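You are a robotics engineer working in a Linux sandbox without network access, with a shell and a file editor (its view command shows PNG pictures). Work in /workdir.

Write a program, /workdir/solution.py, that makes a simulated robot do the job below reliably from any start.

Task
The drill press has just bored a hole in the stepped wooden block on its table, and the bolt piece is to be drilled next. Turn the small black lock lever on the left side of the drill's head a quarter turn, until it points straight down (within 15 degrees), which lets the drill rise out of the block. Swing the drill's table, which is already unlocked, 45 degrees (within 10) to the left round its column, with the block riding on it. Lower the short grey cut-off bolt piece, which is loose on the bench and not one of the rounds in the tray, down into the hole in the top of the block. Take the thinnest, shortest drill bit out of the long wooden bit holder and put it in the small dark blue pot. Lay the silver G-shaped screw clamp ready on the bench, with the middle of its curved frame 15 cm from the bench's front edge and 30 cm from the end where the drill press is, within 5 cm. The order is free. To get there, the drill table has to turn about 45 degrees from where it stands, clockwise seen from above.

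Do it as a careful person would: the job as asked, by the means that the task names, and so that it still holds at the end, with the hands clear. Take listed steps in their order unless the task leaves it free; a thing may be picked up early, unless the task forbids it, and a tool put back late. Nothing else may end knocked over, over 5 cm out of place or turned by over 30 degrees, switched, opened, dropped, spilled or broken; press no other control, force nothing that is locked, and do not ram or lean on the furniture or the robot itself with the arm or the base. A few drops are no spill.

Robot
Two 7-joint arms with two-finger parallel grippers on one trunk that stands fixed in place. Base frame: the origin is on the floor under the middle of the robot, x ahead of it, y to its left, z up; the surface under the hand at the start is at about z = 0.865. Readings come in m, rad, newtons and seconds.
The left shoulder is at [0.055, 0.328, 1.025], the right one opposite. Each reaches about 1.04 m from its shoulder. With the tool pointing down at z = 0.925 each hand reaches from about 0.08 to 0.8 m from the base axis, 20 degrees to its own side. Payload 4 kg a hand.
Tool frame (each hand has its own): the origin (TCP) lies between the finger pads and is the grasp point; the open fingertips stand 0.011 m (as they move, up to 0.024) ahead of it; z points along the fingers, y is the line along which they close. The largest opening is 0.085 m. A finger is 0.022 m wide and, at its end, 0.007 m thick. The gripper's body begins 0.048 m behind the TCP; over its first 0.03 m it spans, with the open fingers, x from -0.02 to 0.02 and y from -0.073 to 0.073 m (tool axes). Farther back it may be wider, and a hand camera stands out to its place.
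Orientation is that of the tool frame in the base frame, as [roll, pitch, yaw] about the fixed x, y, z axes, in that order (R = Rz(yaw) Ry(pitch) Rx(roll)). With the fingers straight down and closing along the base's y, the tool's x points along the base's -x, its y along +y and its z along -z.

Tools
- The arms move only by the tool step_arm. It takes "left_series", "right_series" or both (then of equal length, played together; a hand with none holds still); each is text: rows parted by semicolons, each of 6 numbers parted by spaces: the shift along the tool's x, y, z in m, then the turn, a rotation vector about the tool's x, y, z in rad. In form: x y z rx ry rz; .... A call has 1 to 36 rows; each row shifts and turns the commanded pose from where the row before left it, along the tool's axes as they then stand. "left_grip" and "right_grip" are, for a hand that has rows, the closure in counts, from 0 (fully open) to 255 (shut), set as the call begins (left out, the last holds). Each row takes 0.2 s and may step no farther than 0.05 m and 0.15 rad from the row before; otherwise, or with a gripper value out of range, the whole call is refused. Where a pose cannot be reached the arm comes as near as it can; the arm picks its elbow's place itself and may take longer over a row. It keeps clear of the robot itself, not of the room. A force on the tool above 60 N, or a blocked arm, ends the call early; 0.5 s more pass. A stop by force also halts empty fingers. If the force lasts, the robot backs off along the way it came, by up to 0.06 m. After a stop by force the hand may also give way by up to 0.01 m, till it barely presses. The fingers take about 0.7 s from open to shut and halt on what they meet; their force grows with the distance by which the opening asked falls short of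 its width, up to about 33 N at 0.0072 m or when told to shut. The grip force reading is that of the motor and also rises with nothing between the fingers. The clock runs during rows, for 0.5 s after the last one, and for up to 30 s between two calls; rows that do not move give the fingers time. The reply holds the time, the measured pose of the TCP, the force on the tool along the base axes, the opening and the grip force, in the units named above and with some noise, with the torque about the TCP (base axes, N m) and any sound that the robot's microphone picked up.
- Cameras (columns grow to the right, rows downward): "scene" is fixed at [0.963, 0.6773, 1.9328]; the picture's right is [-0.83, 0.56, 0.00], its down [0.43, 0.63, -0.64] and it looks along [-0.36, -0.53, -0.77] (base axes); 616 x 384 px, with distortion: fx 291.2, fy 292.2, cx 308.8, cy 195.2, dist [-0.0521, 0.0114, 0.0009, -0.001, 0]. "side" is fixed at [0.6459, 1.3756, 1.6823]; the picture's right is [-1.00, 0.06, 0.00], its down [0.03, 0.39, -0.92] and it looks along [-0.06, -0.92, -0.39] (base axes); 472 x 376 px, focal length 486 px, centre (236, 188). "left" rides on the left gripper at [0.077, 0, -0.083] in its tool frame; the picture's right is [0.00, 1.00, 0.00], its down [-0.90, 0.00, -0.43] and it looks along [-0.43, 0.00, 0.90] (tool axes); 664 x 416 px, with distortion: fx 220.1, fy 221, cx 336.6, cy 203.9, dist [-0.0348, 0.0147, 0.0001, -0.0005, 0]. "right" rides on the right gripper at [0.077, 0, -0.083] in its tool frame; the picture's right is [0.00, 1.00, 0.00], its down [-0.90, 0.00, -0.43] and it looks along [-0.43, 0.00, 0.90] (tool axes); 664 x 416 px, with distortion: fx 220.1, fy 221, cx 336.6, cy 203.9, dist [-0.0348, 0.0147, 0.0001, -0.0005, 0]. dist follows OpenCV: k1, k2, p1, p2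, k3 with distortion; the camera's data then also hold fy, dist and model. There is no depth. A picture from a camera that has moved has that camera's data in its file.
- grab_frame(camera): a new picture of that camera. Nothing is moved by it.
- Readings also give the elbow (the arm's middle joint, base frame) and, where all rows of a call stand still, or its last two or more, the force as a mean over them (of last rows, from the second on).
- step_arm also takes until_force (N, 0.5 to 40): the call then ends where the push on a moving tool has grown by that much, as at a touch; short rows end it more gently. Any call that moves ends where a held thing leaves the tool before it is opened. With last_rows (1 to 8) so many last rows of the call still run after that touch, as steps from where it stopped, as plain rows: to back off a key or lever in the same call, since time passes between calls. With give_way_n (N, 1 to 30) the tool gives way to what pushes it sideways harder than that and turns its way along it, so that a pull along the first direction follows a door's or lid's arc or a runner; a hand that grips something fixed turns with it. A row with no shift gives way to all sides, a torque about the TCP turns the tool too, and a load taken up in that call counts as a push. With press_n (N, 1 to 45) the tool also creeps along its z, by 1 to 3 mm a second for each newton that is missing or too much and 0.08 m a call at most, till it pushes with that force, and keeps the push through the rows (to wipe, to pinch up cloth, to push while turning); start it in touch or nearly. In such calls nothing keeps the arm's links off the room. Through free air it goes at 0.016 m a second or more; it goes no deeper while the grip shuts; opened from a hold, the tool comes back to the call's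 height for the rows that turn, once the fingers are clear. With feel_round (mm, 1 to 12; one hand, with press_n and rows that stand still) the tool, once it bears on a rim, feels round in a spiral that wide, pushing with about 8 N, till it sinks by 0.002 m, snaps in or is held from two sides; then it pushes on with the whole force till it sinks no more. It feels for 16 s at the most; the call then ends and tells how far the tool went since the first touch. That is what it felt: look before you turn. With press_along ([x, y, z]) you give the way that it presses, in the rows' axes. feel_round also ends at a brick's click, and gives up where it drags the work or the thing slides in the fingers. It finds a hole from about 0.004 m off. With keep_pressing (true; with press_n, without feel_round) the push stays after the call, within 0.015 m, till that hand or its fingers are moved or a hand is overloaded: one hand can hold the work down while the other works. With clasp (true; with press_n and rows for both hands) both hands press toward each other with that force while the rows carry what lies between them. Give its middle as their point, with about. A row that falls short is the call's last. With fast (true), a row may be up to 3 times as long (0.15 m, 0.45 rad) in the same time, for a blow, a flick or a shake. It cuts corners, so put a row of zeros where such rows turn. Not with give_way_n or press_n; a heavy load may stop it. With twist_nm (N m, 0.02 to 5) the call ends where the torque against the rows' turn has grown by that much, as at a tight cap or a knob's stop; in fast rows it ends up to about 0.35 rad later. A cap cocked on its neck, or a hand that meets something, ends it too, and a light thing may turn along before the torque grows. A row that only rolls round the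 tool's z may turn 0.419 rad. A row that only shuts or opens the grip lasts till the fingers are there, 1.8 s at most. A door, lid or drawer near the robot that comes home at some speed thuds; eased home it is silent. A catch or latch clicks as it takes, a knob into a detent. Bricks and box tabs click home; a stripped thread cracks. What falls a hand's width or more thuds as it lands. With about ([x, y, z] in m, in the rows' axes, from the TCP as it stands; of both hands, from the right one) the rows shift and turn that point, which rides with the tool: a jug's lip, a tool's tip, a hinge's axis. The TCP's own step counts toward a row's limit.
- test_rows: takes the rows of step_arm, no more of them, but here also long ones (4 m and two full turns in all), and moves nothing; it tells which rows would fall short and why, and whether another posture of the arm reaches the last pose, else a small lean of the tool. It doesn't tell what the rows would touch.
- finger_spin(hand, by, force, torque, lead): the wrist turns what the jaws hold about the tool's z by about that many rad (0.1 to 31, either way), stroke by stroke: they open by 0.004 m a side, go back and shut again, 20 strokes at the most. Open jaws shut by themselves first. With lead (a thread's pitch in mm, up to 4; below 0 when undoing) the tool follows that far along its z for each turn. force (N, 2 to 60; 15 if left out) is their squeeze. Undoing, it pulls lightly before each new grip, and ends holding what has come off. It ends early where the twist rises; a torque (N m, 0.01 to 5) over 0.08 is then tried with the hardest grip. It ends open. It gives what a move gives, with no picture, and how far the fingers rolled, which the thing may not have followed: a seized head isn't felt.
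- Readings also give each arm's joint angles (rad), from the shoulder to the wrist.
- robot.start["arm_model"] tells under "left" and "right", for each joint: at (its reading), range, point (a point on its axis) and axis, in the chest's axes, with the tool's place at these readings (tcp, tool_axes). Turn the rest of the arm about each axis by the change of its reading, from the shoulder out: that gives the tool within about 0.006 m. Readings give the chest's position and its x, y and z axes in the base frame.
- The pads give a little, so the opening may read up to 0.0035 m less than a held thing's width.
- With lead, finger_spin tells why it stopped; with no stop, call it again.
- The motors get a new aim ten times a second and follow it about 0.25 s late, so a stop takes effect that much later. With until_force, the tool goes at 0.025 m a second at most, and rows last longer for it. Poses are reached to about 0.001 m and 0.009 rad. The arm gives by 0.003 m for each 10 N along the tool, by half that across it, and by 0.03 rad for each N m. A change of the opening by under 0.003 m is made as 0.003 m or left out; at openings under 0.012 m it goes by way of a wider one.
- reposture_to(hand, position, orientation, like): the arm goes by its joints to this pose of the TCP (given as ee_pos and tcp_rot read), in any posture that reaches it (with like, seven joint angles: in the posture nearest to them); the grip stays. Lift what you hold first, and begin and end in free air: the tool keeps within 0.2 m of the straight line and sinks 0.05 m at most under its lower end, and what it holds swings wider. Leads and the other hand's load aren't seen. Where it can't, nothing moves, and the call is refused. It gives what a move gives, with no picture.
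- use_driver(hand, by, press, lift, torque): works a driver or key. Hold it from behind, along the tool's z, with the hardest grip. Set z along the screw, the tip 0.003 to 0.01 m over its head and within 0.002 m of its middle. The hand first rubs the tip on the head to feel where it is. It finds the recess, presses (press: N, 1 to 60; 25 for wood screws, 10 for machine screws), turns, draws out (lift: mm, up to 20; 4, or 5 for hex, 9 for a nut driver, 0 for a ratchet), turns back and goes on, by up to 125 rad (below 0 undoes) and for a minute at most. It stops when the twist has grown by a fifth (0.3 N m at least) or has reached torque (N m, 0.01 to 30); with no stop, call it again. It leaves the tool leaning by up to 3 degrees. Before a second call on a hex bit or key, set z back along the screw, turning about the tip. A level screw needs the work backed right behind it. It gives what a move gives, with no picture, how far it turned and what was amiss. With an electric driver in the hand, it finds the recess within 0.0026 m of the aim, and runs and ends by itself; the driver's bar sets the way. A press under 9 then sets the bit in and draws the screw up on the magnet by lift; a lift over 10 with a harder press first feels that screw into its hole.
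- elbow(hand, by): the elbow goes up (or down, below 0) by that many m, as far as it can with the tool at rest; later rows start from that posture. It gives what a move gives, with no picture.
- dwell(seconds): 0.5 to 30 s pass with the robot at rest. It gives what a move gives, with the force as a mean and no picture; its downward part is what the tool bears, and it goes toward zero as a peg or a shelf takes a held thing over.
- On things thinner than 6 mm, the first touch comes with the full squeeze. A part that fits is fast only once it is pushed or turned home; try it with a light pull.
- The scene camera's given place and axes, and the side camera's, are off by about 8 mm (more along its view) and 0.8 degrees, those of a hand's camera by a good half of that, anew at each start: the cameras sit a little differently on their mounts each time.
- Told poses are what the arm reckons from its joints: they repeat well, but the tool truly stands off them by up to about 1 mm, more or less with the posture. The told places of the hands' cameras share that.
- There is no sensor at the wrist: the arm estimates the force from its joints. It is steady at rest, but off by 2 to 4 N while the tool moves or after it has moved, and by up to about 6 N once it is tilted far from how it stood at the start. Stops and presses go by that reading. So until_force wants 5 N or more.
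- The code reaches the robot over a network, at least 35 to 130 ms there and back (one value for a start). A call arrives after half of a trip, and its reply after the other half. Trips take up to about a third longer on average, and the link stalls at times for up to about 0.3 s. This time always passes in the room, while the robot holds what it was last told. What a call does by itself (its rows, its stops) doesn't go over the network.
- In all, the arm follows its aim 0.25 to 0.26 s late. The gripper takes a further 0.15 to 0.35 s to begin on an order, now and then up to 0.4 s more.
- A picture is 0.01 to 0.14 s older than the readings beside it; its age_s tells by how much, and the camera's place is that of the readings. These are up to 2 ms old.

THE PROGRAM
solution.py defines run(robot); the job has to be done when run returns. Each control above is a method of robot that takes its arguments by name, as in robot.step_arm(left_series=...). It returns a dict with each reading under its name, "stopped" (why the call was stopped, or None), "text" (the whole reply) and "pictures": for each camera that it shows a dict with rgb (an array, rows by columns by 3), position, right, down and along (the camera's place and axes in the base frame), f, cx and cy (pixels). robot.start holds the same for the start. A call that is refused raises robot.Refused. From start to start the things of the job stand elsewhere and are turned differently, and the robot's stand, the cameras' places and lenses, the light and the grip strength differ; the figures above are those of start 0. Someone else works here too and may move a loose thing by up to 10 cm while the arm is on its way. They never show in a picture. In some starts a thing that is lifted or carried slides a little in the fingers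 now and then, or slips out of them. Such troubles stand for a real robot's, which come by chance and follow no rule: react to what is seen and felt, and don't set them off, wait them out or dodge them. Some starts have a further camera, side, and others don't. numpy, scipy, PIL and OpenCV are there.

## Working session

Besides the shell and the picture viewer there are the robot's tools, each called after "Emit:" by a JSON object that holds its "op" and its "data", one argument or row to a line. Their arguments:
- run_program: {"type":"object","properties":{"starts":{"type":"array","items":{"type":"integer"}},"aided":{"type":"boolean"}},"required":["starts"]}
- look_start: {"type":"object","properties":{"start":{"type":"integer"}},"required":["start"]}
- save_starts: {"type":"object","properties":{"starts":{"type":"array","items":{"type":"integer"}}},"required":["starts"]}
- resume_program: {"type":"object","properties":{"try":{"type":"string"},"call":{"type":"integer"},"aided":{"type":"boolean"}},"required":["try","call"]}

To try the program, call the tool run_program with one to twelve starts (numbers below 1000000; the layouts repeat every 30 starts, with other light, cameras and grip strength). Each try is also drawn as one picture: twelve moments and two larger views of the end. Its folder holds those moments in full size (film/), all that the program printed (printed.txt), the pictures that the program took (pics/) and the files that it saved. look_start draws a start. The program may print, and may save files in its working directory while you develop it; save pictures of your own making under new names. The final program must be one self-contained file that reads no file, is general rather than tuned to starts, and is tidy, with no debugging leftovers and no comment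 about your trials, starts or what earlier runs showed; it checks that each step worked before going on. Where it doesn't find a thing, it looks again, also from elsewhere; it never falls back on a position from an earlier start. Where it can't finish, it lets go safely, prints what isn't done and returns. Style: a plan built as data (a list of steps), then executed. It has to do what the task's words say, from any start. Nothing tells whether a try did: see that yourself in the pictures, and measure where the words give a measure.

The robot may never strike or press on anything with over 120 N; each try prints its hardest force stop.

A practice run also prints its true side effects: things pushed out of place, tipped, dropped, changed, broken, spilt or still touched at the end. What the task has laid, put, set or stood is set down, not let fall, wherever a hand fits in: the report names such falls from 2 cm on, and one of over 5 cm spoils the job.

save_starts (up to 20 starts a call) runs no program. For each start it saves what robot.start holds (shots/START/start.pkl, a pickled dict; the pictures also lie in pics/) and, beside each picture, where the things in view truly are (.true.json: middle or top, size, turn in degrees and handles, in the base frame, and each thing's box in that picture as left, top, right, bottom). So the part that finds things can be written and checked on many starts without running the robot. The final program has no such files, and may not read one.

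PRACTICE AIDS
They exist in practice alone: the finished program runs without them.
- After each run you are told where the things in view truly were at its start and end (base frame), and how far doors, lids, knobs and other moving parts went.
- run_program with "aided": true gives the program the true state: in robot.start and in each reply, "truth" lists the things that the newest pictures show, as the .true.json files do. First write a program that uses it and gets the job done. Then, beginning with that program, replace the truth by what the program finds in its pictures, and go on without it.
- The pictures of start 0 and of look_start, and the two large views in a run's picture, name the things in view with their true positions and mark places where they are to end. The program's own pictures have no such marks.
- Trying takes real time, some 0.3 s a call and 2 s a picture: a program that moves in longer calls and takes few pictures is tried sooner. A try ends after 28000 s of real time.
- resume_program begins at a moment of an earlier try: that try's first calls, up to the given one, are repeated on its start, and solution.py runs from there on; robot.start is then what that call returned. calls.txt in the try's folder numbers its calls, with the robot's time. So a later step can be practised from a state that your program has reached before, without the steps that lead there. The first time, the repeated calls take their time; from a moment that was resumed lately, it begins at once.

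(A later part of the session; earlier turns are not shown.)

```bash
cd /workdir && cat p6*.py p8*.py dev.py
```

```text
# ---------------------------------------------------------------- looking

SURVEY = {  # for each hand: the place looked at in the bench's frame, distance, azimuth and pitch
    "left": (((0.42, 0.65, 0), 0.45, 0, 75), ((0.25, 0.45, 0), 0.33, -30, 85), ((0.62, 0.42, 0), 0.38, -20, 60),
             ((0.62, 0.70, 0), 0.36, 5, 60)),
    "right": (((0.28, 0.25, 0), 0.40, 15, 75), ((0.22, 0.42, 0), 0.33, 45, 80), ((0.47, 0.14, 0.05), 0.34, -35, 55))}
SWEEP = corners((0.15, 0.40, 0.65), (0.25, 0.50, 0.75), (0,))


class Scene:
    """Where the things on the bench are, which of that is unsure, and the ways to see them."""

    def __init__(self, robot):
        self.cell = Cell(robot)
        self.at, self.unsure, self.inside = {}, set(), set()
        self.surveys, self.before = [], {}
        self.lever_angle, self.drill_is_up = 0.0, False

    def note(self, name, frame):
        """Keep where a thing is, so that the arms stay clear of it."""
        self.at[name] = frame
        self.cell.room[name] = KINDS[name][1].solids(frame) if frame.fallen else SHAPES[name](frame)

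    def note_taking(self, name):
        """Keep where a thing is taken from, and the pictures so far, which show what else lies about."""
        self.before[name] = self.at[name].origin, [shot for arm in self.cell.arms.values() for shot in arm.mount.shots]

    def solids(self, *names):
        return [solid for name in names for solid in self.cell.room.get(name, ())]

    def know(self, name):
        """Where a thing is; if that is unsure, it is looked for first."""
        if name in self.unsure:
            getattr(self, f"see_{name}", partial(self.seek, name))()
            self.unsure.discard(name)
        return self.at[name]

    def find_bench(self):
        """Find the bench's corner by the drill, from where the hands stand or else from over the front edge."""
        shots = [arm.look() for arm in self.cell.arms.values()]
        for y in (None, -0.45, -0.2):
            if y:
                self.cell.room["bench"] = [Solid(Frame(np.zeros(3)), (0.2, -2, 0), (2, 2, BENCH_HEIGHT + 0.1)),
                                           Solid(Frame(np.zeros(3)), (0.5, -2, 0), (2, 2, 2))]
                shots.append(self.cell.arms["right"].observe(vantages(np.array([0.25, y, BENCH_HEIGHT]), 0.45, 90, 85)))
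            surplus, bench = BENCH.candidates(shots, np.array([0.3, -0.4, BENCH_HEIGHT]), (0.2, 0.45), 1)[0]
            if surplus > 0:
                self.at["bench"], self.surveys = bench, shots
                self.cell.room.update(bench_room(bench), head=[Solid(bench, (0.32, -0.1, 0), (0.9, 0.25, 1))],
                                      holder=[Solid(bench, (0.6, 0.4, 0), (0.9, 1.0, 0.15))])
                return
        raise Trouble("the bench's corner is not to be seen")

    def survey(self):
        """Look the bench over with both hands, and note the drill and the loose things roughly."""
        bench = self.at["bench"]
        for hand, views in SURVEY.items():
            arm = self.cell.use(self.cell.arms[hand])
            for target, *view in views:
                with suppress(NoWay):
                    self.surveys.append(arm.observe(vantages(bench.to_base(target), *view)))
        bench = self.at["bench"] = fit(self.surveys, bench, (0.005, 0.005, 0, 1), pattern=BENCH.pattern)[1]
        self.cell.room.update(bench_room(bench))
        surplus, drill = DRILL.candidates(self.surveys, bench.to_base((0.55, 0.15, 0)), (0.25, 0.2), 2, bench.yaw)[0]
        if surplus < 0:
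            raise Trouble("the drill press is not to be seen")
        self.note("drill", drill)
        self.note("table", drill)
        self.note_head(drill)
        self.note_block_under_drill()
        for name in ("holder", "clamp", "pot", "bolt"):
            self.note(name, self.sightings(name, self.surveys, *self.whole_bench())[0][1])
        self.note("bit", self.at["holder"].moved((0, 0, BIT_FOOT)))
        self.unsure |= {"head", "bit", "clamp", "pot", "bolt"}

    def whole_bench(self):
        half = np.array(BENCH_SIZE) / 2
        return self.at["bench"].to_base((*half, 0)), half

    def ledges(self):
        """The solids on top of which a thing may land instead of on the bench, with their names."""
        return [("drill", self.cell.room["drill"][0]), ("table", self.cell.room["table"][0]),
                *(("block", solid) for solid in self.cell.room["block"])]

    def ground_under(self, point):
        tops = [solid.top for _, solid in self.ledges() if solid.distance(at_height(point, solid.top)) < 1e-6]
        return at_height(point, max([BENCH_HEIGHT] + [top for top in tops if top < point[2] + 0.015]))

    def doubt(self, name, frame):
        """How much speaks against a sighting: it is on no surface or in another thing, or lay there before this fell."""
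        place = frame.origin
        others = self.solids("drill", "block", *({"holder", "clamp", "pot"} - self.unsure - {name}) & set(self.at))
        if norm(self.ground_under(place) - place) > 0.001 or any(solid.distance(place + 0.005 * UP) < 0.001 for solid in others):
            return 1.0
        kind = KINDS[name][frame.fallen]
        taken_from, shots = self.before.get(name, (place, ()))
        return 0.5 * presence(shots, *kind.solids(frame)) if isinstance(kind, SmallRod) and norm(place - taken_from) > 0.03 else 0.0

    def sightings(self, name, shots, middle, reach):
        """Where a loose thing may be, the likeliest first, each with how sure that is."""
        kinds = [kind for kind in KINDS[name] if kind.pattern and (name in self.before or not kind.fallen)]
        areas = [(at_height(middle, BENCH_HEIGHT), reach)]
        if len(KINDS[name]) > 1 and name in self.before:
            areas += [(at_height(solid.middle, solid.top), 0.14) for _, solid in self.ledges()
                      if solid.distance(at_height(middle, solid.top)) < np.max(reach)]
        count = 2 if name in ("holder", "clamp") or np.max(reach) < 0.05 else 8
        found = [pair for kind, area in product(kinds, areas) for pair in kind.candidates(shots, *area, count)]
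        return sorted(((surplus - self.doubt(name, frame), frame) for surplus, frame in found), key=lambda pair: -pair[0])

    def views_of(self, target, distance=0.27, pitch=68, aside=22):
        """Two close pictures of a place, from the side of the nearer shoulder."""
        shoulder = min((arm.shoulder for arm in self.cell.arms.values()), key=lambda point: norm(point - target))
        azimuth = bearing(target - shoulder)
        return self.cell.observe(*(vantages(target, distance, azimuth + side * aside, pitch) for side in (1, -1)))

    def suggestions(self, name):
        """Places to look for a loose thing, and from how steeply above and how far aside to look: where it
        last was, then what old and new pictures of the whole bench suggest."""
        last = self.at[name].origin
        yield last, 68, 22
        yield at_height(last, BENCH_HEIGHT), 48, 40
        for fresh in (False, True):
            if fresh:
                self.surveys = self.cell.observe(*(vantages(spot, 0.3, 0, 70) for spot in self.at["bench"].to_base(SWEEP)))
            if fresh or name not in self.before:
                yield from [(frame.origin, 68, 22) for _, frame in self.sightings(name, self.surveys, *self.whole_bench())[:3]]

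    def seek(self, name):
        """Find a loose thing from close by; give the pictures that show it."""
        for place, *view in self.suggestions(name):
            with suppress(NoWay):
                shots = self.views_of(place + 0.02 * UP, 0.27, *view)
                for reach in (0.02, 0.17):
                    surplus, frame = self.sightings(name, shots, place, reach)[0]
                    if surplus > 0.05 * (reach < 0.05):
                        self.note(name, frame)
                        return shots
        raise Trouble(f"the {name} is not to be seen")

    def is_still_there(self, name, arm):
        """Whether the hand that has come to a thing sees it in its place; notes what it sees."""
        frame = KINDS[name][self.at[name].fallen].recheck(arm.look(), self.at[name])
        if frame:
            self.note(name, frame)
        else:
            self.unsure.add(name)
        return bool(frame)

    def bare_spots(self, near):
        """Places where the bench is bare and clear of the drill's table, the nearest first."""
        spots = lattice(near - 0.3, near + 0.3, 0.03, BENCH_HEIGHT).reshape(-1, 3)
        around = spots[:, None] + np.vstack([circle(0.015, 0, 6), circle(0.04, 0)])
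        good = evidence(self.surveys, "wood", around).mean(1) > 0.85
        good &= self.at["bench"].to_local(spots)[:, :2].min(1) > 0.12
        for solid in self.solids("drill", "wall", "holder", "pot", "clamp"):
            good &= solid.distance(spots) > 0.07
        good &= norm((spots - self.at["drill"].origin)[:, :2]) > 0.3
        return sorted(spots[good], key=lambda spot: norm(spot - near))

    # ------------------------------------------------------------ the drill press

    def note_head(self, frame):
        """Note the head and its lever by a frame at the column's foot that is turned like the head."""
        self.note("head", frame.moved(-COLUMN_FROM_LEVER))
        self.cell.room["lever"] = lock_lever(self.at["head"], self.lever_angle)

    def note_block_under_drill(self):
        quill = self.at["head"].to_base(QUILL_FROM_LEVER)
        self.note("block", Frame(at_height(quill, BENCH_HEIGHT + BLOCK_TOP), self.at["table"].yaw))

    def see_head(self):
        """Measure the head's place, the lever's angle and the chuck's height."""
        head = self.at["head"]
        shots = self.cell.observe(*(vantages(head.to_base((0, -0.01, -0.02)), distance, head.yaw + azimuth, pitch, 0.5)
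                                    for distance, azimuth, pitch in ((0.26, -52, 14), (0.22, -80, 22))))
        heads = [self.at["drill"].moved(yaw=yaw).moved(-COLUMN_FROM_LEVER) for yaw in range(-15, 16)]
        head = max(heads, key=lambda frame: sharpness(shots, drill_head(frame)))
        score, head = fit(shots, head, (0.002, 0.003, 0.001, 1), drill_head(head))
        if score < 0.35:
            raise Trouble("the drill's head is not to be made out")
        self.lever_angle = max(range(-20, 101, 2), key=lambda a: sharpness(shots, lock_lever(head, a), drill_head(head)))
        self.note_head(head.moved(COLUMN_FROM_LEVER))
        self.drill_is_up = collar_height(shots[0], head) > -0.07
        if not self.drill_is_up:
            self.note_block_under_drill()

    def table_angle(self):
        return self.at["drill"].yaw - self.at["table"].yaw

    def note_table(self, angle):
        """Note the table at this angle, with the block riding on it."""
        old, new, riding = self.at["table"], self.at["drill"].moved(yaw=-angle), self.at["block"]
        self.note("block", new.moved(old.to_local(riding.origin), riding.yaw - old.yaw))
        self.note("table", new)

    @contextmanager
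    def table_imagined_at(self, angle):
        true_angle = self.table_angle()
        self.note_table(angle)
        try:
            yield
        finally:
            self.note_table(true_angle)

    def see_table(self):
        """Measure the table's angle and the place of the block on it; give the pictures."""
        azimuth = self.at["table"].yaw / 2 - 30
        shots = self.cell.observe(*(vantages(self.at["block"].origin, distance, azimuth + aside, pitch, 0.6)
                                    for distance, aside, pitch in ((0.24, 10, 50), (0.17, -10, 72))))
        drill, screens = self.at["drill"], self.solids("head")
        self.note_table(max(range(-6, 66), key=lambda a: sharpness(shots, drill_table(drill.moved(yaw=-a)), screens)))
        frame = self.at["block"]
        for spread in (0.008, 0.002):
            score, frame = fit(shots, frame, (spread, spread, 0, 400 * spread), block(frame), screens=screens)
        if score < 0.35:
            raise Trouble("the block is not to be made out on the table")
        self.note("block", frame)
        return shots

    # ------------------------------------------------------------ the bolt piece and the drill bit

    def see_hole(self, shot):
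        """Measure the block's place by its hole, in a close picture from above."""
        frame = fit([shot], self.at["block"], (0.006, 0.006, 0, 2), block(self.at["block"]), HOLE)[1]
        self.note("block", fit([shot], frame, (0.001, 0.001, 0, 0), pattern=HOLE)[1])

    def see_bolt(self):
        """Find the bolt; if it was let go over the block, it may be in the hole."""
        if norm(self.at["bolt"].origin - self.at["block"].origin) < 0.04 and shows_bolt(self.see_table(), self.at["block"]):
            self.inside.add("bolt")
        else:
            self.seek("bolt")

    def see_holder(self):
        """Measure the holder, and tell its thin end from the other by the bits that stand in it; give the pictures."""
        shots = self.views_of(self.at["holder"].to_base((0, -0.136, 0.04)), 0.26, 48)
        frame = self.sightings("holder", shots, self.at["holder"].to_base((0, -0.136, 0)), 0.2)[0][1]
        fits = [fit(shots, end, (0.003, 0.003, 0, 1), holder(end)) for end in (frame, frame.moved((0, -0.272, 0), 180))]
        score, frame = max(fits, key=lambda pair: pair[0])
        if score < 0.22:
            raise Trouble("the bit holder is not to be made out")
        self.note("holder", frame)
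        return shots

    def see_bit(self):
        """Find the thinnest bit: in the pot if it was let go near that, else in the holder or lying about."""
        if self.at["bit"].fallen and norm(self.at["bit"].origin - self.at["pot"].origin) < 0.08:
            shots = self.seek("pot")
            if shows_bit(shots, self.at["pot"]) or shows_bit(self.views_of(self.at["pot"].origin, 0.22, 80, 50), self.at["pot"]):
                return self.inside.add("bit")
        shots = self.see_holder()
        slot = self.at["holder"].moved((0, 0, BIT_FOOT))
        if sharpness(shots, BIT.solids(slot)[:1]) > 0.14:
            self.note("bit", slot)
        else:
            self.seek("bit")


def collar_height(shot, head):
    """Height of the chuck's black collar over the lever's pivot."""
    axis = head.to_base(QUILL_FROM_LEVER)
    heights = np.arange(-0.115, -0.045, 0.001)
    face = 0.02 * heading(bearing(shot.place - axis) + np.linspace(-45, 45, 9))
    light = np.median(shot.sample(shot.light, axis + heights[:, None, None] * UP + face)[0], 1)
    return float(heights[ndimage.uniform_filter1d(light, 15).argmin()])


def shows_bolt(shots, block):
    """Whether the bolt's shiny top fills the block's hole, and nothing stands up from there."""
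    top, above = block.to_base(disc(0.003, 0.002, 0.001)), block.to_base(disc(0.002, 0.016, 0.001))
    shine = [shot.sample(shot.steel, top)[0].mean() + np.ptp(shot.sample(shot.light, top)[0]) / 2 for shot in shots]
    return np.mean(shine) > 1.1 and min(shot.sample(shot.odd, above)[0].mean() for shot in shots) < 0.6


def shows_bit(shots, pot):
    """Whether a thin dark line leads from the pot's floor up to its rim."""
    lean, aside, out = corners(range(0, 360, 4), range(-60, 61, 8), np.linspace(0, 0.02, 5)).T
    foot, top = POT_FLOOR * UP - out[:, None] * heading(lean + aside), POT_HEIGHT * UP + 0.023 * heading(lean)
    lines = pot.to_base(np.linspace(foot, top, 14, axis=1)[:, 1:-1])
    total, count = 0.0, 0
    for shot in shots:
        dark, seen = shot.sample(shot.dark_lines, lines)
        seen &= norm((shot.on_level(shot.project(lines), pot.origin[2] + POT_HEIGHT) - pot.origin)[..., :2]) < 0.02
        total, count = total + (dark * seen).sum(1), count + seen.sum(1)
    return (total / np.maximum(count, 12)).max() > 0.3


def is_over_pot(shot, pot):
    """Whether no bench shows, between or beside the fingers, where the pot's mouth should be."""
    return shot.sample(shot.wood, pot.to_base(disc(0.019, POT_HEIGHT, 0.0007)))[0].mean() < 0.025


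# ---------------------------------------------------------------- the plan

@dataclass(eq=False)
class Step:
    """What is to be done, how, what tells that it is done, which steps come first, and how often it may be tried."""
    name: str
    do: object
    is_done: object
    needs: tuple = ()
    tries: int = 4


def plan(job):
    return [
        Step("find the bench", job.find_bench, lambda: "bench" in job.at, tries=2),
        Step("find the things", job.survey, lambda: "bolt" in job.at, ("find the bench",), 2),
        Step("turn the lock lever down", job.turn_lever, job.lever_is_down, ("find the things",)),
        Step("have the bolt within reach", job.free_bolt, job.bolt_is_free, ("turn the lock lever down",), 12),
        Step("swing the table", job.swing_table, job.table_is_swung, ("turn the lock lever down",), 6),
        Step("lower the bolt into the hole", job.insert_bolt, job.bolt_is_in, ("swing the table",), 7),
        Step("put the bit in the pot", job.move_bit, job.bit_is_in, ("find the things",), 10),
        Step("lay the clamp ready", job.lay_clamp, job.clamp_is_laid, ("find the things",), 8),
        Step("get the hands clear", job.clear_hands, job.hands_are_clear, ("find the bench",)),
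    ]


def execute(steps, recover):
    """Keep doing the first step that is open and may be tried; give the names of those that stay open."""
    while True:
        undone = [step.name for step in steps if not step.is_done()]
        step = next((step for step in steps if step.name in undone and step.tries and not set(step.needs) & set(undone)), None)
        if not step:
            return undone
        step.tries -= 1
        try:
            step.do()
        except Exception as trouble:
            print(f"{step.name}: {trouble}")
            with suppress(Exception):
                recover()


def run(robot):
    job = Job(robot)
    undone = execute(plan(job), job.recover)
    print(f"Not done: {'; '.join(undone)}." if undone else "The job is done.")
import json,pickle,sys,time,os,traceback
import numpy as np
import dv
from dv import *
np.set_printoptions(precision=4,suppress=True,linewidth=200)
def patch(robot):
    if 'arm_model' not in robot.start: robot.start['arm_model']=pickle.load(open('/workdir/shots/0/start.pkl','rb'))['arm_model']
CN=[0,0]; LOGF=['log.txt']
def LOG(*a):
    with open(LOGF[0],'a') as f: print('[%d %.0fs]'%(CN[0],CN[1]),*a,file=f)
def wrapf(owner,name,fmt):
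    f=getattr(owner,name) if not isinstance(owner,dict) else owner[name]
    def g(*a,**k):
        t=time.process_time(); r=f(*a,**k)
        try:
            m=fmt(r,*a,**k)
            if m: LOG('  '+name,m,'cpu%.1f'%(time.process_time()-t))
        except Exception as e: LOG('logerr',name,repr(e))
        return r
    if isinstance(owner,dict): owner[name]=g
    else: setattr(owner,name,g)
NAMES=dict(bolt='cut-off bolt piece',pot='dip pot',clamp='rusty screw clamp',bit='3 mm drill bit',block='holding block bore',holder='3 mm drill bit',head='quill lock lever',table='drill table',drill='drill table')
WATCH={'cut-off bolt piece':'bolt','dip pot':'pot','rusty screw clamp':'clamp','3 mm drill bit':'bit','holding block bore':'block'}
LAST={}; TRACK=[False]
def watch(c,r):
    if 'truth' in r: c.truth={t['name']:t for t in r['truth']}
    for t in r.get('truth',()):
        n=WATCH.get(t['name'])
        if not n: continue
        p=np.array(t.get('centre',t.get('top'))); held=next((a for a in c.arms.values() if a.hold and a.hold.name==n),None)
        if held: LOG('  HELD',n,(((p-held.place)@held.axes)*1000).round(0),'vs foot',((p-held.foot)*1000).round(0),'tilt',t.get('tilt'),'yaw',t.get('yaw'),'w %.4f'%held.opening,'T',held.read('torque').round(2) if n=='clamp' else '')
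        elif n in LAST and norm(p-LAST[n])>0.005: LOG('  MOVED',n,LAST[n],'->',p,'tilt',t.get('tilt'),'yaw',t.get('yaw'))
        LAST[n]=p
class Spy:
    def __init__(s,robot): s.robot=robot; s.start=robot.start; s.Refused=robot.Refused; s.cell=None
    def __getattr__(s,control):
        def f(**a):
            c=s.cell; CN[0]+=1
            try: r=getattr(s.robot,control)(**a)
            except s.Refused as e: LOG('REFUSED',control,str(e)[:150]); raise
            if 't' in r: CN[1]=r['t']; c.reading=r
            watch(c,r)
            if control in('step_arm','reposture_to'):
                h='left' if 'left_series' in a or a.get('hand')=='left' else 'right'; arm=c.arms[h]
                ex={k:v for k,v in r.items() if not k.startswith(('left_','right_','chest')) and 'allow a turn' not in k and k not in('t','stopped','text','pictures','truth','arm_model','stops so far')}
                LOG(control[:4],h[0],arm.place.round(4),'F',arm.read('force').round(1),'w %.4f f%.0f'%(arm.opening,arm.read('finger_force')),{k:v for k,v in a.items() if k not in('left_series','right_series','hand','position','like','orientation','press_along')} or '',r['stopped'] or '',ex or '')
                if TRACK[0] and arm.hold: CN[0]+=1; watch(c,s.robot.grab_frame(camera=h))
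            return r
        return f
_init=Cell.__init__
def init(self,robot):
    spy=Spy(robot); spy.cell=self; _init(self,spy)
Cell.__init__=init
def vs(job,name,f):
    t=(getattr(job.cell,'truth',None) or {}).get(NAMES[name])
    if not t: return ''
    if name=='head': return 'true pivot %s now %s'%(t['pivot'],t['now'])
    if name in('table','drill'): return 'err %s now %s'%(((f.origin-t['pivot'])[:2]*1000).round(1),t['now'])
    p=np.array(t.get('centre',t.get('top'))); return 'err %s true %s yaw %s tilt %s'%(((f.origin-p)[:2]*1000).round(1),p,t.get('yaw'),t.get('tilt'))
def azp(ax): return 'az %.0f p %.0f'%(bearing(np.cross(UP,ax[:,1])),np.degrees(np.arctan2(-ax[2,2],ax[2,0])))
wrapf(Scene,'note',lambda r,j,n,f:'%s %s %.1f %s %s'%(n,f.origin,f.yaw,'FALLEN' if f.fallen else '',vs(j,n,f)))
wrapf(Scene,'sightings',lambda r,j,n,sh,m,re:'%s n=%d '%(n,len(sh))+' '.join('%.2f@%s%s'%(a,b.origin.round(3),'F'*b.fallen) for a,b in r[:3]))
wrapf(Arm,'reach',lambda r,a,w,l:'%s %d ways %s cost %.1f q %s'%(a.hand[0],len(w),azp(r.poses[-1][1]),r.cost,a.q.round(1)))
wrapf(Arm,'reposture',lambda r,a,w,l:'REPOSTURE '+a.hand)
wrapf(Job,'best_hold',lambda r,j,n,*a:'%s %s'%(n,r and (r[0].hand,r[1].pitch)))
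wrapf(Scene,'see_head',lambda r,j:'lever %s up %s'%(j.lever_angle,j.drill_is_up))
wrapf(dv.__dict__,'collar_height',lambda r,*a:'%.3f'%r)
wrapf(dv.__dict__,'likeness',lambda r,*a:'%.2f'%r)
for _n in('is_over_pot','shows_bit','shows_bolt'): wrapf(dv.__dict__,_n,lambda r,*a:str(r))
wrapf(Kind,'recheck',lambda r,*a:'ok' if r else 'FAILED')
wrapf(dv.__dict__,'fit',lambda r,sh,f,sp,solids=(),pattern=(),screens=():'%.2f d=%s %.1f'%(r[0],((r[1].origin-f.origin)*1000).round(1),r[1].yaw-f.yaw) if sys._getframe(3).f_code.co_name!='candidates' else None)
_look=Arm.look
def look(self):
    s=_look(self); c=self.cell; fr=sys._getframe(1)
    tag=[]
    while fr and fr.f_code.co_name not in('run','do'): tag.append(fr.f_code.co_name); fr=fr.f_back
    tag='/'.join(t for t in tag[::-1] if t not in('g','observe','<listcomp>','execute','know'))
    pic=dict(rgb=s.rgb.astype(np.uint8),position=s.told_place,right=s.told_axes[:,0],down=s.told_axes[:,1],along=s.told_axes[:,2],f=s.focal[0],fy=s.focal[1],cx=s.centre[0],cy=s.centre[1],dist=s.lens)
    with open('shots.pkl','ab') as f: pickle.dump((self.hand,pic,self.place,self.axes,self.opening,s.blockers,getattr(c,'truth',None),'%d %s'%(CN[0],tag),self.mount.error.copy()),f)
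    LOG('look',tag); return s
Arm.look=look
_plan=dv.plan
def logged_plan(job):
    steps=_plan(job)
    for s in steps:
        def do(f=s.do,n=s.name):
            LOG('=====',n)
            try: f()
            except Trouble as e: LOG('TROUBLE',e); raise
            except Exception: LOG('CRASH',traceback.format_exc()); raise
        s.do=do
    rec=job.recover
    def recover():
        try: rec()
        except Exception: LOG('RECOVER FAILED',traceback.format_exc()); raise
    job.recover=recover
    return steps
dv.plan=logged_plan

# ---- practice only: let a held thing fall at chosen places, to test the recovery
DROPS={}
def next_drops():
    import fcntl
    try:
        with open('/workdir/drops.json','r+') as f:
            fcntl.flock(f,fcntl.LOCK_EX); q=json.load(f); d=q.pop(0) if q else {}; f.seek(0); f.truncate(); json.dump(q,f)
    except FileNotFoundError: d={}
    DROPS.clear(); DROPS.update(d); LOG('DROPS',d); return d
_pick=Job.pick
def pick(job,name,later):
    arm=_pick(job,name,later)
    if DROPS.get(name):
        ref,x,y,z=DROPS[name].pop(0); p=job.at[ref].to_base((x,y,z)); LOG('DROPPING',name,ref,p)
        arm.reach([Way([arm.hold.pose(p,az,t)]) for az in range(0,360,15) for t in((0,) if arm.hold.foot_is_free else (90,-90))],Limits(0.03,(),arm.hold))
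        arm.step([np.zeros(6)]*3,0.03); arm.step([np.zeros(6)]*5,0)
    return arm
Job.pick=pick
def run(robot,only=None):
    d=next_drops(); job=Job(robot); steps=dv.plan(job)
    if d:
        for s in steps: s.tries+=2*sum(map(len,d.values()))
    if d.get('only'): steps=[s for s in steps if s.name.split()[0] in d['only']]
    u=execute(steps,job.recover); import resource; LOG('rss',resource.getrusage(resource.RUSAGE_SELF).ru_maxrss//1024,'cpu',time.process_time()); print('undone',u)
```

```bash
cd /workdir && cat p4*.py p5*.py
```

```text
# ---------------------------------------------------------------- finding shapes in pictures
#
# A pattern tells how a thing looks. It is a list of (layer, weight, points): the points, given in the
# thing's frame, show where that layer of a Shot is 1 if the weight is positive, and 0 if it is negative.

def evidence(shots, name, points):
    """From 1 where all the shots show this layer at these points to -1 where none does; near shots count more."""
    total, weights = 0.0, 0.0
    for shot in shots:
        values, seen = shot.sample(getattr(shot, name), points)
        weight = seen * np.minimum(0.16 / ((points - shot.place) ** 2).sum(-1), 2)
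        total, weights = total + weight * (2 * values - 1), weights + weight
    return total / np.maximum(weights, 0.5)


def search(shots, pattern, middle, reach, spacing, yaws=(0.0,), count=1):
    """The best places for a pattern within reach (in x and y) of the middle, as pairs of score and frame."""
    half = int(max(norm(points[:, :2]).max() for _, _, points in pattern) / spacing) + 2
    margin = np.array(reach) + half * spacing
    ground = lattice(middle[:2] - margin, middle[:2] + margin, spacing, middle[2])
    whole = sum(abs(weight) for _, weight, _ in pattern)
    levels = {}
    for name, weight, points in pattern:
        for z in set(points[:, 2]):
            levels.setdefault((name, z), []).append((weight / whole / len(points), points[points[:, 2] == z]))
    images = {(name, z): evidence(shots, name, ground + z * UP).astype(np.float32) for name, z in levels}
    ground, best, best_yaw = ground[half:-half, half:-half], -np.inf, 0.0
    for yaw in yaws:
        score = 0.0
        for level, parts in levels.items():
            kernel = np.zeros((2 * half + 1, 2 * half + 1), np.float32)
            for weight, points in parts:
                cells = np.round(points @ about_up(yaw).T / spacing).astype(int) + half
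                np.add.at(kernel, (cells[:, 0], cells[:, 1]), weight)
            score = score + cv2.filter2D(images[level], -1, kernel)[half:-half, half:-half]
        best, best_yaw = np.maximum(score, best), np.where(score > best, yaw, best_yaw)
    peaks = np.argwhere(best == ndimage.maximum_filter(best, int(0.03 / spacing)))
    peaks = map(tuple, peaks[np.argsort(-best[tuple(peaks.T)])[:count]])
    return [(float(best[at]), Frame(ground[at].copy(), float(best_yaw[at]))) for at in peaks]


def visible_edges(shot, solids, screens=()):
    """Points on the solids' edges that nothing hides from this shot, and the normals of those edges in it."""
    points, directions = (np.vstack(part) for part in zip(*(solid.outline(shot.place) for solid in solids)))
    sight = points[:, None] + unit(shot.place - points)[:, None] * np.geomspace(0.003, 0.3, 24)[:, None]
    hidden = norm(sight - points[:, None]) < norm(shot.place - points)[:, None]
    hidden &= np.min([solid.distance(sight) for solid in (*solids, *screens)], 0) < -0.001
    shown = ~hidden.any(1) & shot.sample(shot.light, points)[1]
    along = shot.project(points[shown] + 1e-4 * directions[shown]) - shot.project(points[shown])
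    return points[shown], unit(along[:, ::-1] * [1, -1] + 1e-9)


def edge_strength(shot, points, normals):
    """How clearly an edge with these normals runs through each of the points, from 0 to 1."""
    products = shot.sample(shot.edges, points)[0]
    x, y = normals.T
    slope = np.sqrt(np.maximum((products * np.c_[x * x - y * y, 4 * x * y, y * y - x * x]).sum(-1), 0))
    return slope / (slope + 0.08)


def climb(score, spread, rounds=10, count=120):
    """The change, of about this spread in each part, that scores best, and its score."""
    random, best, spread = np.random.default_rng(0), np.zeros(len(spread)), np.array(spread, float)
    for done in range(rounds):
        trials = best + spread * random.normal(size=(count * (1 if done else 4), len(spread)))
        trials[0] = best
        values = score(trials)
        elite = trials[np.argsort(-values)[:8]]
        best, spread = elite[0], 0.3 * spread + 0.6 * np.sqrt(((elite - elite[0]) ** 2).mean(0))
    return best, float(values.max())


def fit(shots, frame, spread, solids=(), pattern=(), screens=()):
    """Shift and turn a frame till the edges of the solids on it, and its pattern, match the shots.

    The spread tells how far off x, y, z and yaw may be. Gives the score, 1 at most, and the new frame.
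    """
    views = [(shot, *visible_edges(shot, solids, screens)) for shot in shots] if solids else []
    whole = sum(abs(weight) for _, weight, _ in pattern) + bool(solids)

    def score(changes):
        turns = np.swapaxes(turn(np.radians(changes[:, 3:]) * UP), 1, 2)

        def carry(points):
            return (points - frame.origin) @ turns + frame.origin + changes[:, None, :3]

        total = np.zeros(len(changes))
        for shot, points, normals in views:
            total += edge_strength(shot, carry(points), normals).sum(1) / max(sum(len(view[1]) for view in views), 10)
        for name, weight, points in pattern:
            total += weight * evidence(shots, name, carry(frame.to_base(points))).mean(1)
        return total / whole

    change, value = climb(score, spread)
    return value, replace(frame, origin=frame.origin + change[:3], yaw=frame.yaw + change[3])


def sharpness(shots, solids, screens=()):
    """How well the edges of solids show in the shots, from 0 to 1."""
    strengths = [edge_strength(shot, *visible_edges(shot, solids, screens)) for shot in shots]
    return float(np.concatenate(strengths).sum() / max(sum(map(len, strengths)), 10))


def silhouette(shots, solid):
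    """How well a rod stands out in the shots while nothing close round it does, 1 at most."""
    radius, half = solid.rounding, (solid.high[2] - solid.low[2]) / 2
    middle, axis = solid.middle, solid.frame.axes[:, 2]
    total, weights = 0.0, 1e-6
    for shot in shots:
        sight, distance = unit(middle - shot.place), norm(middle - shot.place)
        side = unit(np.cross(axis, sight) + 1e-9)
        plane = np.array([np.cross(sight, side), side, sight])
        reach = half * abs(axis @ plane[0]) + radius * abs(axis @ sight)
        x, y = np.array([reach, radius]) + 0.001 + 2.5 * distance / shot.focal[0]
        body = corners(np.linspace(-0.8, 0.8, 9) * reach, (-0.4 * radius, 0.4 * radius), (0,))
        inside, body_seen = shot.sample(shot.odd, middle + body @ plane)
        around, seen = shot.sample(shot.odd, middle + border(x, y, 0, 0.001) @ plane)
        weight = body_seen.all() * seen.mean() / distance ** 2
        total, weights = total + weight * (inside.mean() - 2 * (seen * around ** 2).mean()), weights + weight
    return total / weights


def presence(shots, solid):
    """How much anything stands out in the shots along the axis of a rod, or close beside it, from 0 to 1."""
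    shots = sorted(shots, key=lambda shot: norm(shot.place - solid.middle))[:20]
    lines = corners((0,), (-0.002, 0, 0.002), np.linspace(solid.low[2], solid.high[2], 12))
    return float(evidence(shots, "odd", solid.frame.to_base(lines)).reshape(3, -1).mean(1).max() + 1) / 2


def likeness(shot, pattern, frame):
    """How well those parts of a pattern match that are in view, from -1 to 1."""
    total, in_view = 0.0, 0.0
    for name, weight, points in pattern:
        values, seen = shot.sample(getattr(shot, name), frame.to_base(points))
        total, in_view = total + weight * ((2 * values - 1) * seen).mean(), in_view + abs(weight) * seen.mean()
    return total / max(in_view, 0.25 * sum(abs(weight) for _, weight, _ in pattern))


@dataclass
class Kind:
    """How to know a thing: its pattern, its solids in a frame, their least scores, and the steps of a search."""
    pattern: list
    solids: object
    least: tuple
    spacing: float
    yaws: tuple = (0.0,)
    fallen: bool = False

    spread = property(lambda self: (self.spacing, self.spacing, 0, max(np.diff(self.yaws), default=0) / 2))

    def refine(self, shots, frame):
        """Correct a frame that is nearly right; gives the scores of pattern and edges too."""
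        score, frame = fit(shots, frame, self.spread, pattern=self.pattern) if self.pattern else (1.0, frame)
        edges, frame = fit(shots, frame, self.spread, self.solids(frame)) if self.solids else (1.0, frame)
        return (score, edges), frame

    def candidates(self, shots, middle, reach, count=3, yaw=0.0):
        """The likeliest frames within reach of the middle, each with how far it passes the least scores."""
        found = []
        for _, frame in search(shots, self.pattern, middle, np.broadcast_to(reach, 2), self.spacing,
                               yaw + np.array(self.yaws), count):
            scores, frame = self.refine(shots, replace(frame, fallen=self.fallen))
            surplus = [score - least for score, least in zip(scores, self.least)]
            found.append((min(surplus) + 0.1 * sum(surplus) * bool(self.solids), frame))
        return sorted(found, key=lambda pair: -pair[0])

    def recheck(self, shot, frame):
        """The corrected frame, if a close shot that may show only a part of the thing still shows it there."""
        (_, edges, *_), frame = self.refine([shot], frame)
        score = likeness(shot, self.pattern, frame) if self.pattern else sharpness([shot], self.solids(frame)[:1])
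        return frame if score > self.least[0] - 0.15 and (not self.solids or edges > self.least[1] - 0.1) else None


class SmallRod(Kind):
    """A kind whose silhouette is scored too, and whose pattern keeps the fit off its shadow's edges."""

    def refine(self, shots, frame):
        score, frame = fit(shots, frame, self.spread, pattern=self.pattern)
        frame = fit(shots, frame, self.spread, self.solids(frame), self.pattern)[1]
        return (score, sharpness(shots, self.solids(frame)), silhouette(shots, *self.solids(frame))), frame


# ---------------------------------------------------------------- the things on the bench

# The bench's frame stands at its front corner by the drill, with x toward the wall and y along its front edge.
BENCH_SIZE = (0.9, 1.44)
BENCH = Kind([("bright_wood", 2, rectangle((0.003, 0.003), (0.015, 0.6), 0, 0.006)),
              ("bright_wood", -2, rectangle((-0.015, 0.003), (-0.003, 0.6), 0, 0.006)),
              ("bright_wood", 2, rectangle((0.003, 0.003), (0.3, 0.015), 0, 0.006)),
              ("bright_wood", -2, rectangle((0.003, -0.015), (0.3, -0.003), 0, 0.006))],
             None, (0.6,), 0.005, range(-20, 21, 2))


def bench_room(frame):
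    """The bench, the layers over it that small things and larger tools take up, and the wall with its lamp."""
    depth, length = BENCH_SIZE
    layers = {"bench": 0.0, "clutter": 0.035, "tools": 0.075}
    room = {name: [Solid(frame, (0, 0, -1), (depth, length, height))] for name, height in layers.items()}
    room["wall"] = [Solid(frame, (depth, -2, -1), (2, 3, 2)), Solid(frame, (depth - 0.14, 0.85, 0), (2, 3, 2)),
                    Solid(frame, (0.1, -2, 0.76), (2, 3, 2))]
    return room


def drill_foot(frame):
    """The base plate and the column, in a frame at the column's foot that is turned like the bench's."""
    return [Solid(frame, (-0.235, -0.087, 0), (0.056, 0.087, 0.031), 0.02), rod(frame, 0.023, 0, 0.4)]


def drill_table(frame):
    """The table, in a frame at the column's foot that turns with it."""
    return [Solid(frame, (-0.216, -0.082, 0.111), (-0.047, 0.082, 0.122))]


def drill_head(frame):
    """The head, its belt cover, spring cap and lever hub, and the column, in a frame at the lock lever's pivot."""
    return [Solid(frame, (-0.046, -0.105, -0.007), (0.184, -0.021, 0.085), 0.008),
            Solid(frame, (-0.045, -0.126, 0.091), (0.334, 0.0, 0.146), 0.038),
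            rod(frame.moved((0.049, 0, 0.028), 90, 90), 0.023, -0.019, -0.005),
            rod(frame.moved(yaw=90, lean=90), 0.0075, -0.018, 0.009),
            rod(frame.moved(COLUMN_FROM_LEVER), 0.023, 0.2, 0.385)]


def drill_fittings(frame):
    """The buttons, cover knob, feed handles, motor, chuck and drill, and the air above, in the head's frame."""
    return [Solid(frame, (-0.062, -0.105, -0.007), (0, -0.028, 0.09)), Solid(frame, (0.095, 0, 0.11), (0.125, 0.03, 0.145)),
            Solid(frame, (-0.085, -0.195, -0.13), (0.18, -0.105, 0.19)), rod(frame.moved((0.272, -0.063, 0)), 0.06, -0.08, 0.09),
            rod(frame.moved(QUILL_FROM_LEVER), 0.022, -0.15, 0), rod(frame.moved(QUILL_FROM_LEVER), 0.005, -0.22, 0),
            Solid(frame, (-0.045, -0.195, 0.146), (0.334, 0, 0.6))]


def lock_lever(frame, angle):
    """The lever, in the head's frame, when it is turned down from level by this angle."""
    along = frame.moved(yaw=180, lean=90 + angle)
    return [rod(along, 0.007, 0.028, 0.06), rod(along, 0.0035, 0.006, 0.028)]


def block(frame):
    """The stepped block, in a frame at the mouth of its hole."""
    return [Solid(frame, (-0.025, -0.079, -0.046), (0.025, 0.092, -0.024)),
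            Solid(frame, (-0.025, -0.029, -0.024), (0.025, 0.032, 0))]


COLUMN_FROM_LEVER = np.array([0.142, -0.063, -0.405])
QUILL_FROM_LEVER = np.array([0.012, -0.063, 0])
BLOCK_TOP = 0.168
HOLE = [("dark_spots", 1, np.vstack([circle(0.0015, 0, 6), circle(0.0037, 0)])), ("dark_spots", -1, circle(0.0066, 0, 24))]
DRILL = Kind([("steel", 1.5, rectangle((-0.225, -0.06), (0.045, 0.07), 0.015, 0.01)),
              ("steel", 2.5, stroke([(-0.227, -0.06), (-0.227, 0.074), (0.04, 0.078)], 0.015)),
              ("steel", -3, stroke([(-0.252, -0.07), (-0.252, 0.102), (0.04, 0.102)], 0.015)),
              ("steel", -1, stroke([(-0.265, -0.07), (-0.265, 0.115), (0.04, 0.115)], 0.015))],
             lambda frame: drill_foot(frame) + drill_table(frame), (0.6, 0.25), 0.006, range(-30, 31, 3))

# The holder's frame stands under its thinnest bit. Its row of bits runs along -y: slot, width and length.
BITS = ((0, 0.003, 0.061), (1, 0.004, 0.075), (2, 0.005, 0.086), (3, 0.006, 0.093), (4, 0.007, 0.109),
        (5, 0.008, 0.117), (7, 0.010, 0.133), (8, 0.011, 0.142))
BIT_FOOT, BIT_SPACING = 0.008, 0.034


def holder(frame):
    return [Solid(frame, (-0.027, -0.297, 0), (0.027, 0.025, 0.031))] + [
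        rod(frame.moved((0, -BIT_SPACING * slot, BIT_FOOT)), width / 2, 0.023, length) for slot, width, length in BITS[1:]]


HOLDER = Kind([("red", 3, rectangle((-0.025, -0.29), (0.025, 0.02), 0.015, 0.005)),
               ("red", -2, stroke([(0.045, 0.04), (0.045, -0.312), (-0.045, -0.312), (-0.045, 0.04), (0.045, 0.04)], 0.015)),
               ("red", -0.5, rectangle((-0.02, 0.033), (0.02, 0.05), 0.015)),
               ("red", -0.5, rectangle((-0.02, -0.322), (0.02, -0.305), 0.015))],
              lambda frame: holder(frame)[:1], (0.4, 0.2), 0.006, range(-90, 90, 5))
BIT_RADIUS, BIT_LENGTH = BITS[0][1] / 2, BITS[0][2]
BIT = Kind([], lambda frame: [rod(frame, BIT_RADIUS, 0.027, BIT_LENGTH), *holder(frame.moved((0, 0, -BIT_FOOT)))],
           (0.29, 0.25), 0.0015)

POT_RADIUS, POT_HEIGHT, POT_FLOOR = 0.026, 0.05, 0.007
POT = Kind([("steel", 3, np.vstack([circle(0.008, 0.05, 6), circle(0.019, 0.05)])), ("blue", -1.5, circle(0.015, 0.05)),
            ("steel", -3, circle(0.04, 0.035, 24)), ("blue", -1.5, circle(0.045, 0.025)), ("blue", 2, circle(0.024, 0.005))],
           lambda frame: [rod(frame, POT_RADIUS, 0, POT_HEIGHT)], (0.3, 0.5), 0.004)

BOLT_RADIUS, BOLT_LENGTH = 0.00475, 0.027
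BOLT = SmallRod([("metal", 3, circle(0.002, BOLT_LENGTH, 6)), ("metal", -2, circle(0.010, BOLT_LENGTH)),
                 ("metal", -1, circle(0.018, BOLT_LENGTH)), ("metal", -1, circle(0.012, 0))],
                lambda frame: [rod(frame, BOLT_RADIUS, 0, BOLT_LENGTH)], (0.75, 0.38, 0.5), 0.002)

# The clamp's frame stands in the middle of its G, with x toward the spine and the screw's handle toward -y.
CLAMP_BOW = [(-0.04, -0.067), (-0.02, -0.069), (0.015, -0.072), (0.034, -0.06), (0.039, -0.03),
             (0.039, 0.03), (0.034, 0.06), (0.015, 0.072), (-0.02, 0.069), (-0.04, 0.065)]
CLAMP_SCREW = [(-0.037, -0.01), (-0.037, -0.15)]
CLAMP = Kind([("steel", 1.5, stroke(CLAMP_BOW, 0.016)), ("steel", 1, stroke(CLAMP_SCREW, 0.016)),
              ("steel", 1, stroke([(0.029, -0.055), (0.029, 0.055), (0.046, 0.04), (0.046, -0.04)], 0.016)),
              ("steel", -1.5, stroke([(-0.02, -0.051), (0.018, -0.051), (0.018, 0.051), (-0.04, 0.051)], 0.016)),
              ("steel", -1.5, stroke([(-0.02, -0.088), (0.025, -0.088), (0.058, -0.05), (0.058, 0.05), (0.025, 0.088),
                                      (-0.04, 0.086)], 0.016)),
              ("steel", -0.5, stroke([(-0.05, -0.09), (-0.05, -0.135), (-0.024, -0.135), (-0.024, -0.09)], 0.016))],
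             None, (0.6,), 0.004, range(-180, 180, 5))


def clamp(frame):
    return [Solid(frame, (-0.048, -0.08, 0), (0.05, 0.08, 0.025), 0.015), Solid(frame, (-0.045, -0.16, 0), (-0.03, 0, 0.02)),
            Solid(frame, (-0.078, -0.156, 0), (0.003, -0.144, 0.02))]


def fallen_rod(radius, length, least, spacing, step):
    """The kind of a rod that lies flat. Its frame stands under its middle, with x along it."""
    half = length / 2
    pattern = [("odd", 1, rectangle((0.002 - half, -0.4 * radius), (half - 0.002, 0.4 * radius), radius, 0.002)),
               ("odd", -1, border(half + 0.005, radius + 0.005, radius, 0.002)),
               *(("odd", -0.3, rectangle((end * (half + 0.004), -radius / 2), (end * (half + 0.007), radius / 2), radius))
                 for end in (1, -1))]
    return SmallRod(pattern, lambda frame: [rod(frame.moved((0, 0, radius), lean=90), radius, -half, half)],
                    least, spacing, range(0, 180, step), True)


KINDS = {  # as a thing is at first, and as it is once it has fallen over
    "holder": [HOLDER], "clamp": [CLAMP], "pot": [POT],
    "bolt": [BOLT, fallen_rod(BOLT_RADIUS, BOLT_LENGTH, (0.8, 0.38, 0.7), 0.002, 12)],
    "bit": [BIT, fallen_rod(BIT_RADIUS, BIT_LENGTH, (0.75, 0.35, 0.65), 0.0012, 4)]}
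SHAPES = {"drill": lambda frame: drill_foot(frame) + [rod(frame, 0.04, 0, 0.16)],
          "table": lambda frame: drill_table(frame) + [Solid(frame, (-0.14, -0.03, 0.085), (0.09, 0.03, 0.12))],
          "head": lambda frame: drill_head(frame) + drill_fittings(frame),
          "bit": lambda frame: [rod(frame, BIT_RADIUS, 0, BIT_LENGTH)],
          "block": block, "holder": holder, "clamp": clamp, "pot": POT.solids, "bolt": BOLT.solids}


def rod_balls(radius, length, foot, pitch):
    return np.array([[*(foot + along * UP @ aim(0, pitch)), radius] for along in np.arange(radius, length, 0.008)])


def upright_hold(name, radius, length, pad, height, pitch, cost):
    """The hold on an upright rod whose axis passes through this point of the pads at this height over its foot."""
    foot = np.array(pad) - height * UP @ aim(0, pitch)
    grasps = [(np.zeros(3), azimuth, 0, 0) for azimuth in range(0, 360, 12)]
    return Hold(name, 2 * radius, foot, pitch, rod_balls(radius, length, foot, pitch), grasps, cost)


def fallen_hold(name, radius, length, pinch, pitch, cost):
    """The hold on a lying rod that the fingertips' lower corners pinch this far from its foot.

    With a pitch from 90 on, lowering the wrist by a quarter turn stands the rod up. The fingers may
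    also come down askew; they turn the rod as they shut.
    """
    axes, side = aim(0, pitch), 1 if pitch >= 90 else -1
    foot = np.array([0.011 * side, 0, fingertip_reach(2 * radius)]) + (radius * UP - side * pinch * heading(0)) @ axes
    grasps = [((length / 2 - pinch) * heading(end) + pinch * heading(end + skew) + radius * UP,
               end + skew + 90 + 90 * side, 90 * side, abs(skew) / 15) for end in (0, 180) for skew in (0, 20, -20, 40, -40)]
    return Hold(name, 2 * radius, foot, pitch - 90 * side, rod_balls(radius, length, foot, pitch - 90 * side), grasps, cost, side > 0)


def clamp_hold(point, width, azimuth, pitch, cost):
    """The hold across the clamp's frame at this point, with the hand leaning along it."""
    axes = aim(azimuth, pitch)
    place = np.array([*point, 0.004 + 0.011 * np.cos(np.radians(pitch))]) - 0.023 * axes[:, 2]
    outline = np.vstack([stroke(CLAMP_BOW, 0.015, 0.025), stroke(CLAMP_SCREW, 0.015, 0.025)])
    balls = np.c_[(outline - place) @ axes, np.full(len(outline), 0.012)]
    return Hold("clamp", width, -place @ axes, pitch, balls, [(np.zeros(3), azimuth, 0, 0)], cost + (90 - pitch) / 40)


HOLDS = {  # as in KINDS
    "bolt": [[upright_hold("bolt", BOLT_RADIUS, BOLT_LENGTH, (-0.0082, 0, 0.0221), 0.0168, *choice)
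              for choice in ((50, 0), (40, 0.8), (62, 0.8), (76, 1.6))],
             [fallen_hold("bolt", BOLT_RADIUS, BOLT_LENGTH, *choice)
              for choice in ((0.036, 90, 0), (0.035, 97, 0.5), (0.017, 75, 0.5), (0.015, 60, 0.5), (0.0135, 46, 1))]],
    "bit": [[upright_hold("bit", BIT_RADIUS, BIT_LENGTH, (-0.006, 0, 0.019), 0.052, *choice)
             for choice in ((42, 0), (30, 0.5), (20, 1))],
            [fallen_hold("bit", BIT_RADIUS, BIT_LENGTH, *choice)
             for choice in ((0.064, 90, 0), (0.057, 97, 1), (0.054, 112, 6), (0.032, 75, 0), (0.031, 60, 0.5), (0.03, 46, 1))]],
    "clamp": [[clamp_hold(point, width, along + flip, pitch, cost)
               for point, width, along, cost in (((0.037, -0.02), 0.025, 90, 0), ((-0.002, -0.071), 0.019, 0, 2))
               for pitch in (90, 75, 60) for flip in (0, 180)]]}
```

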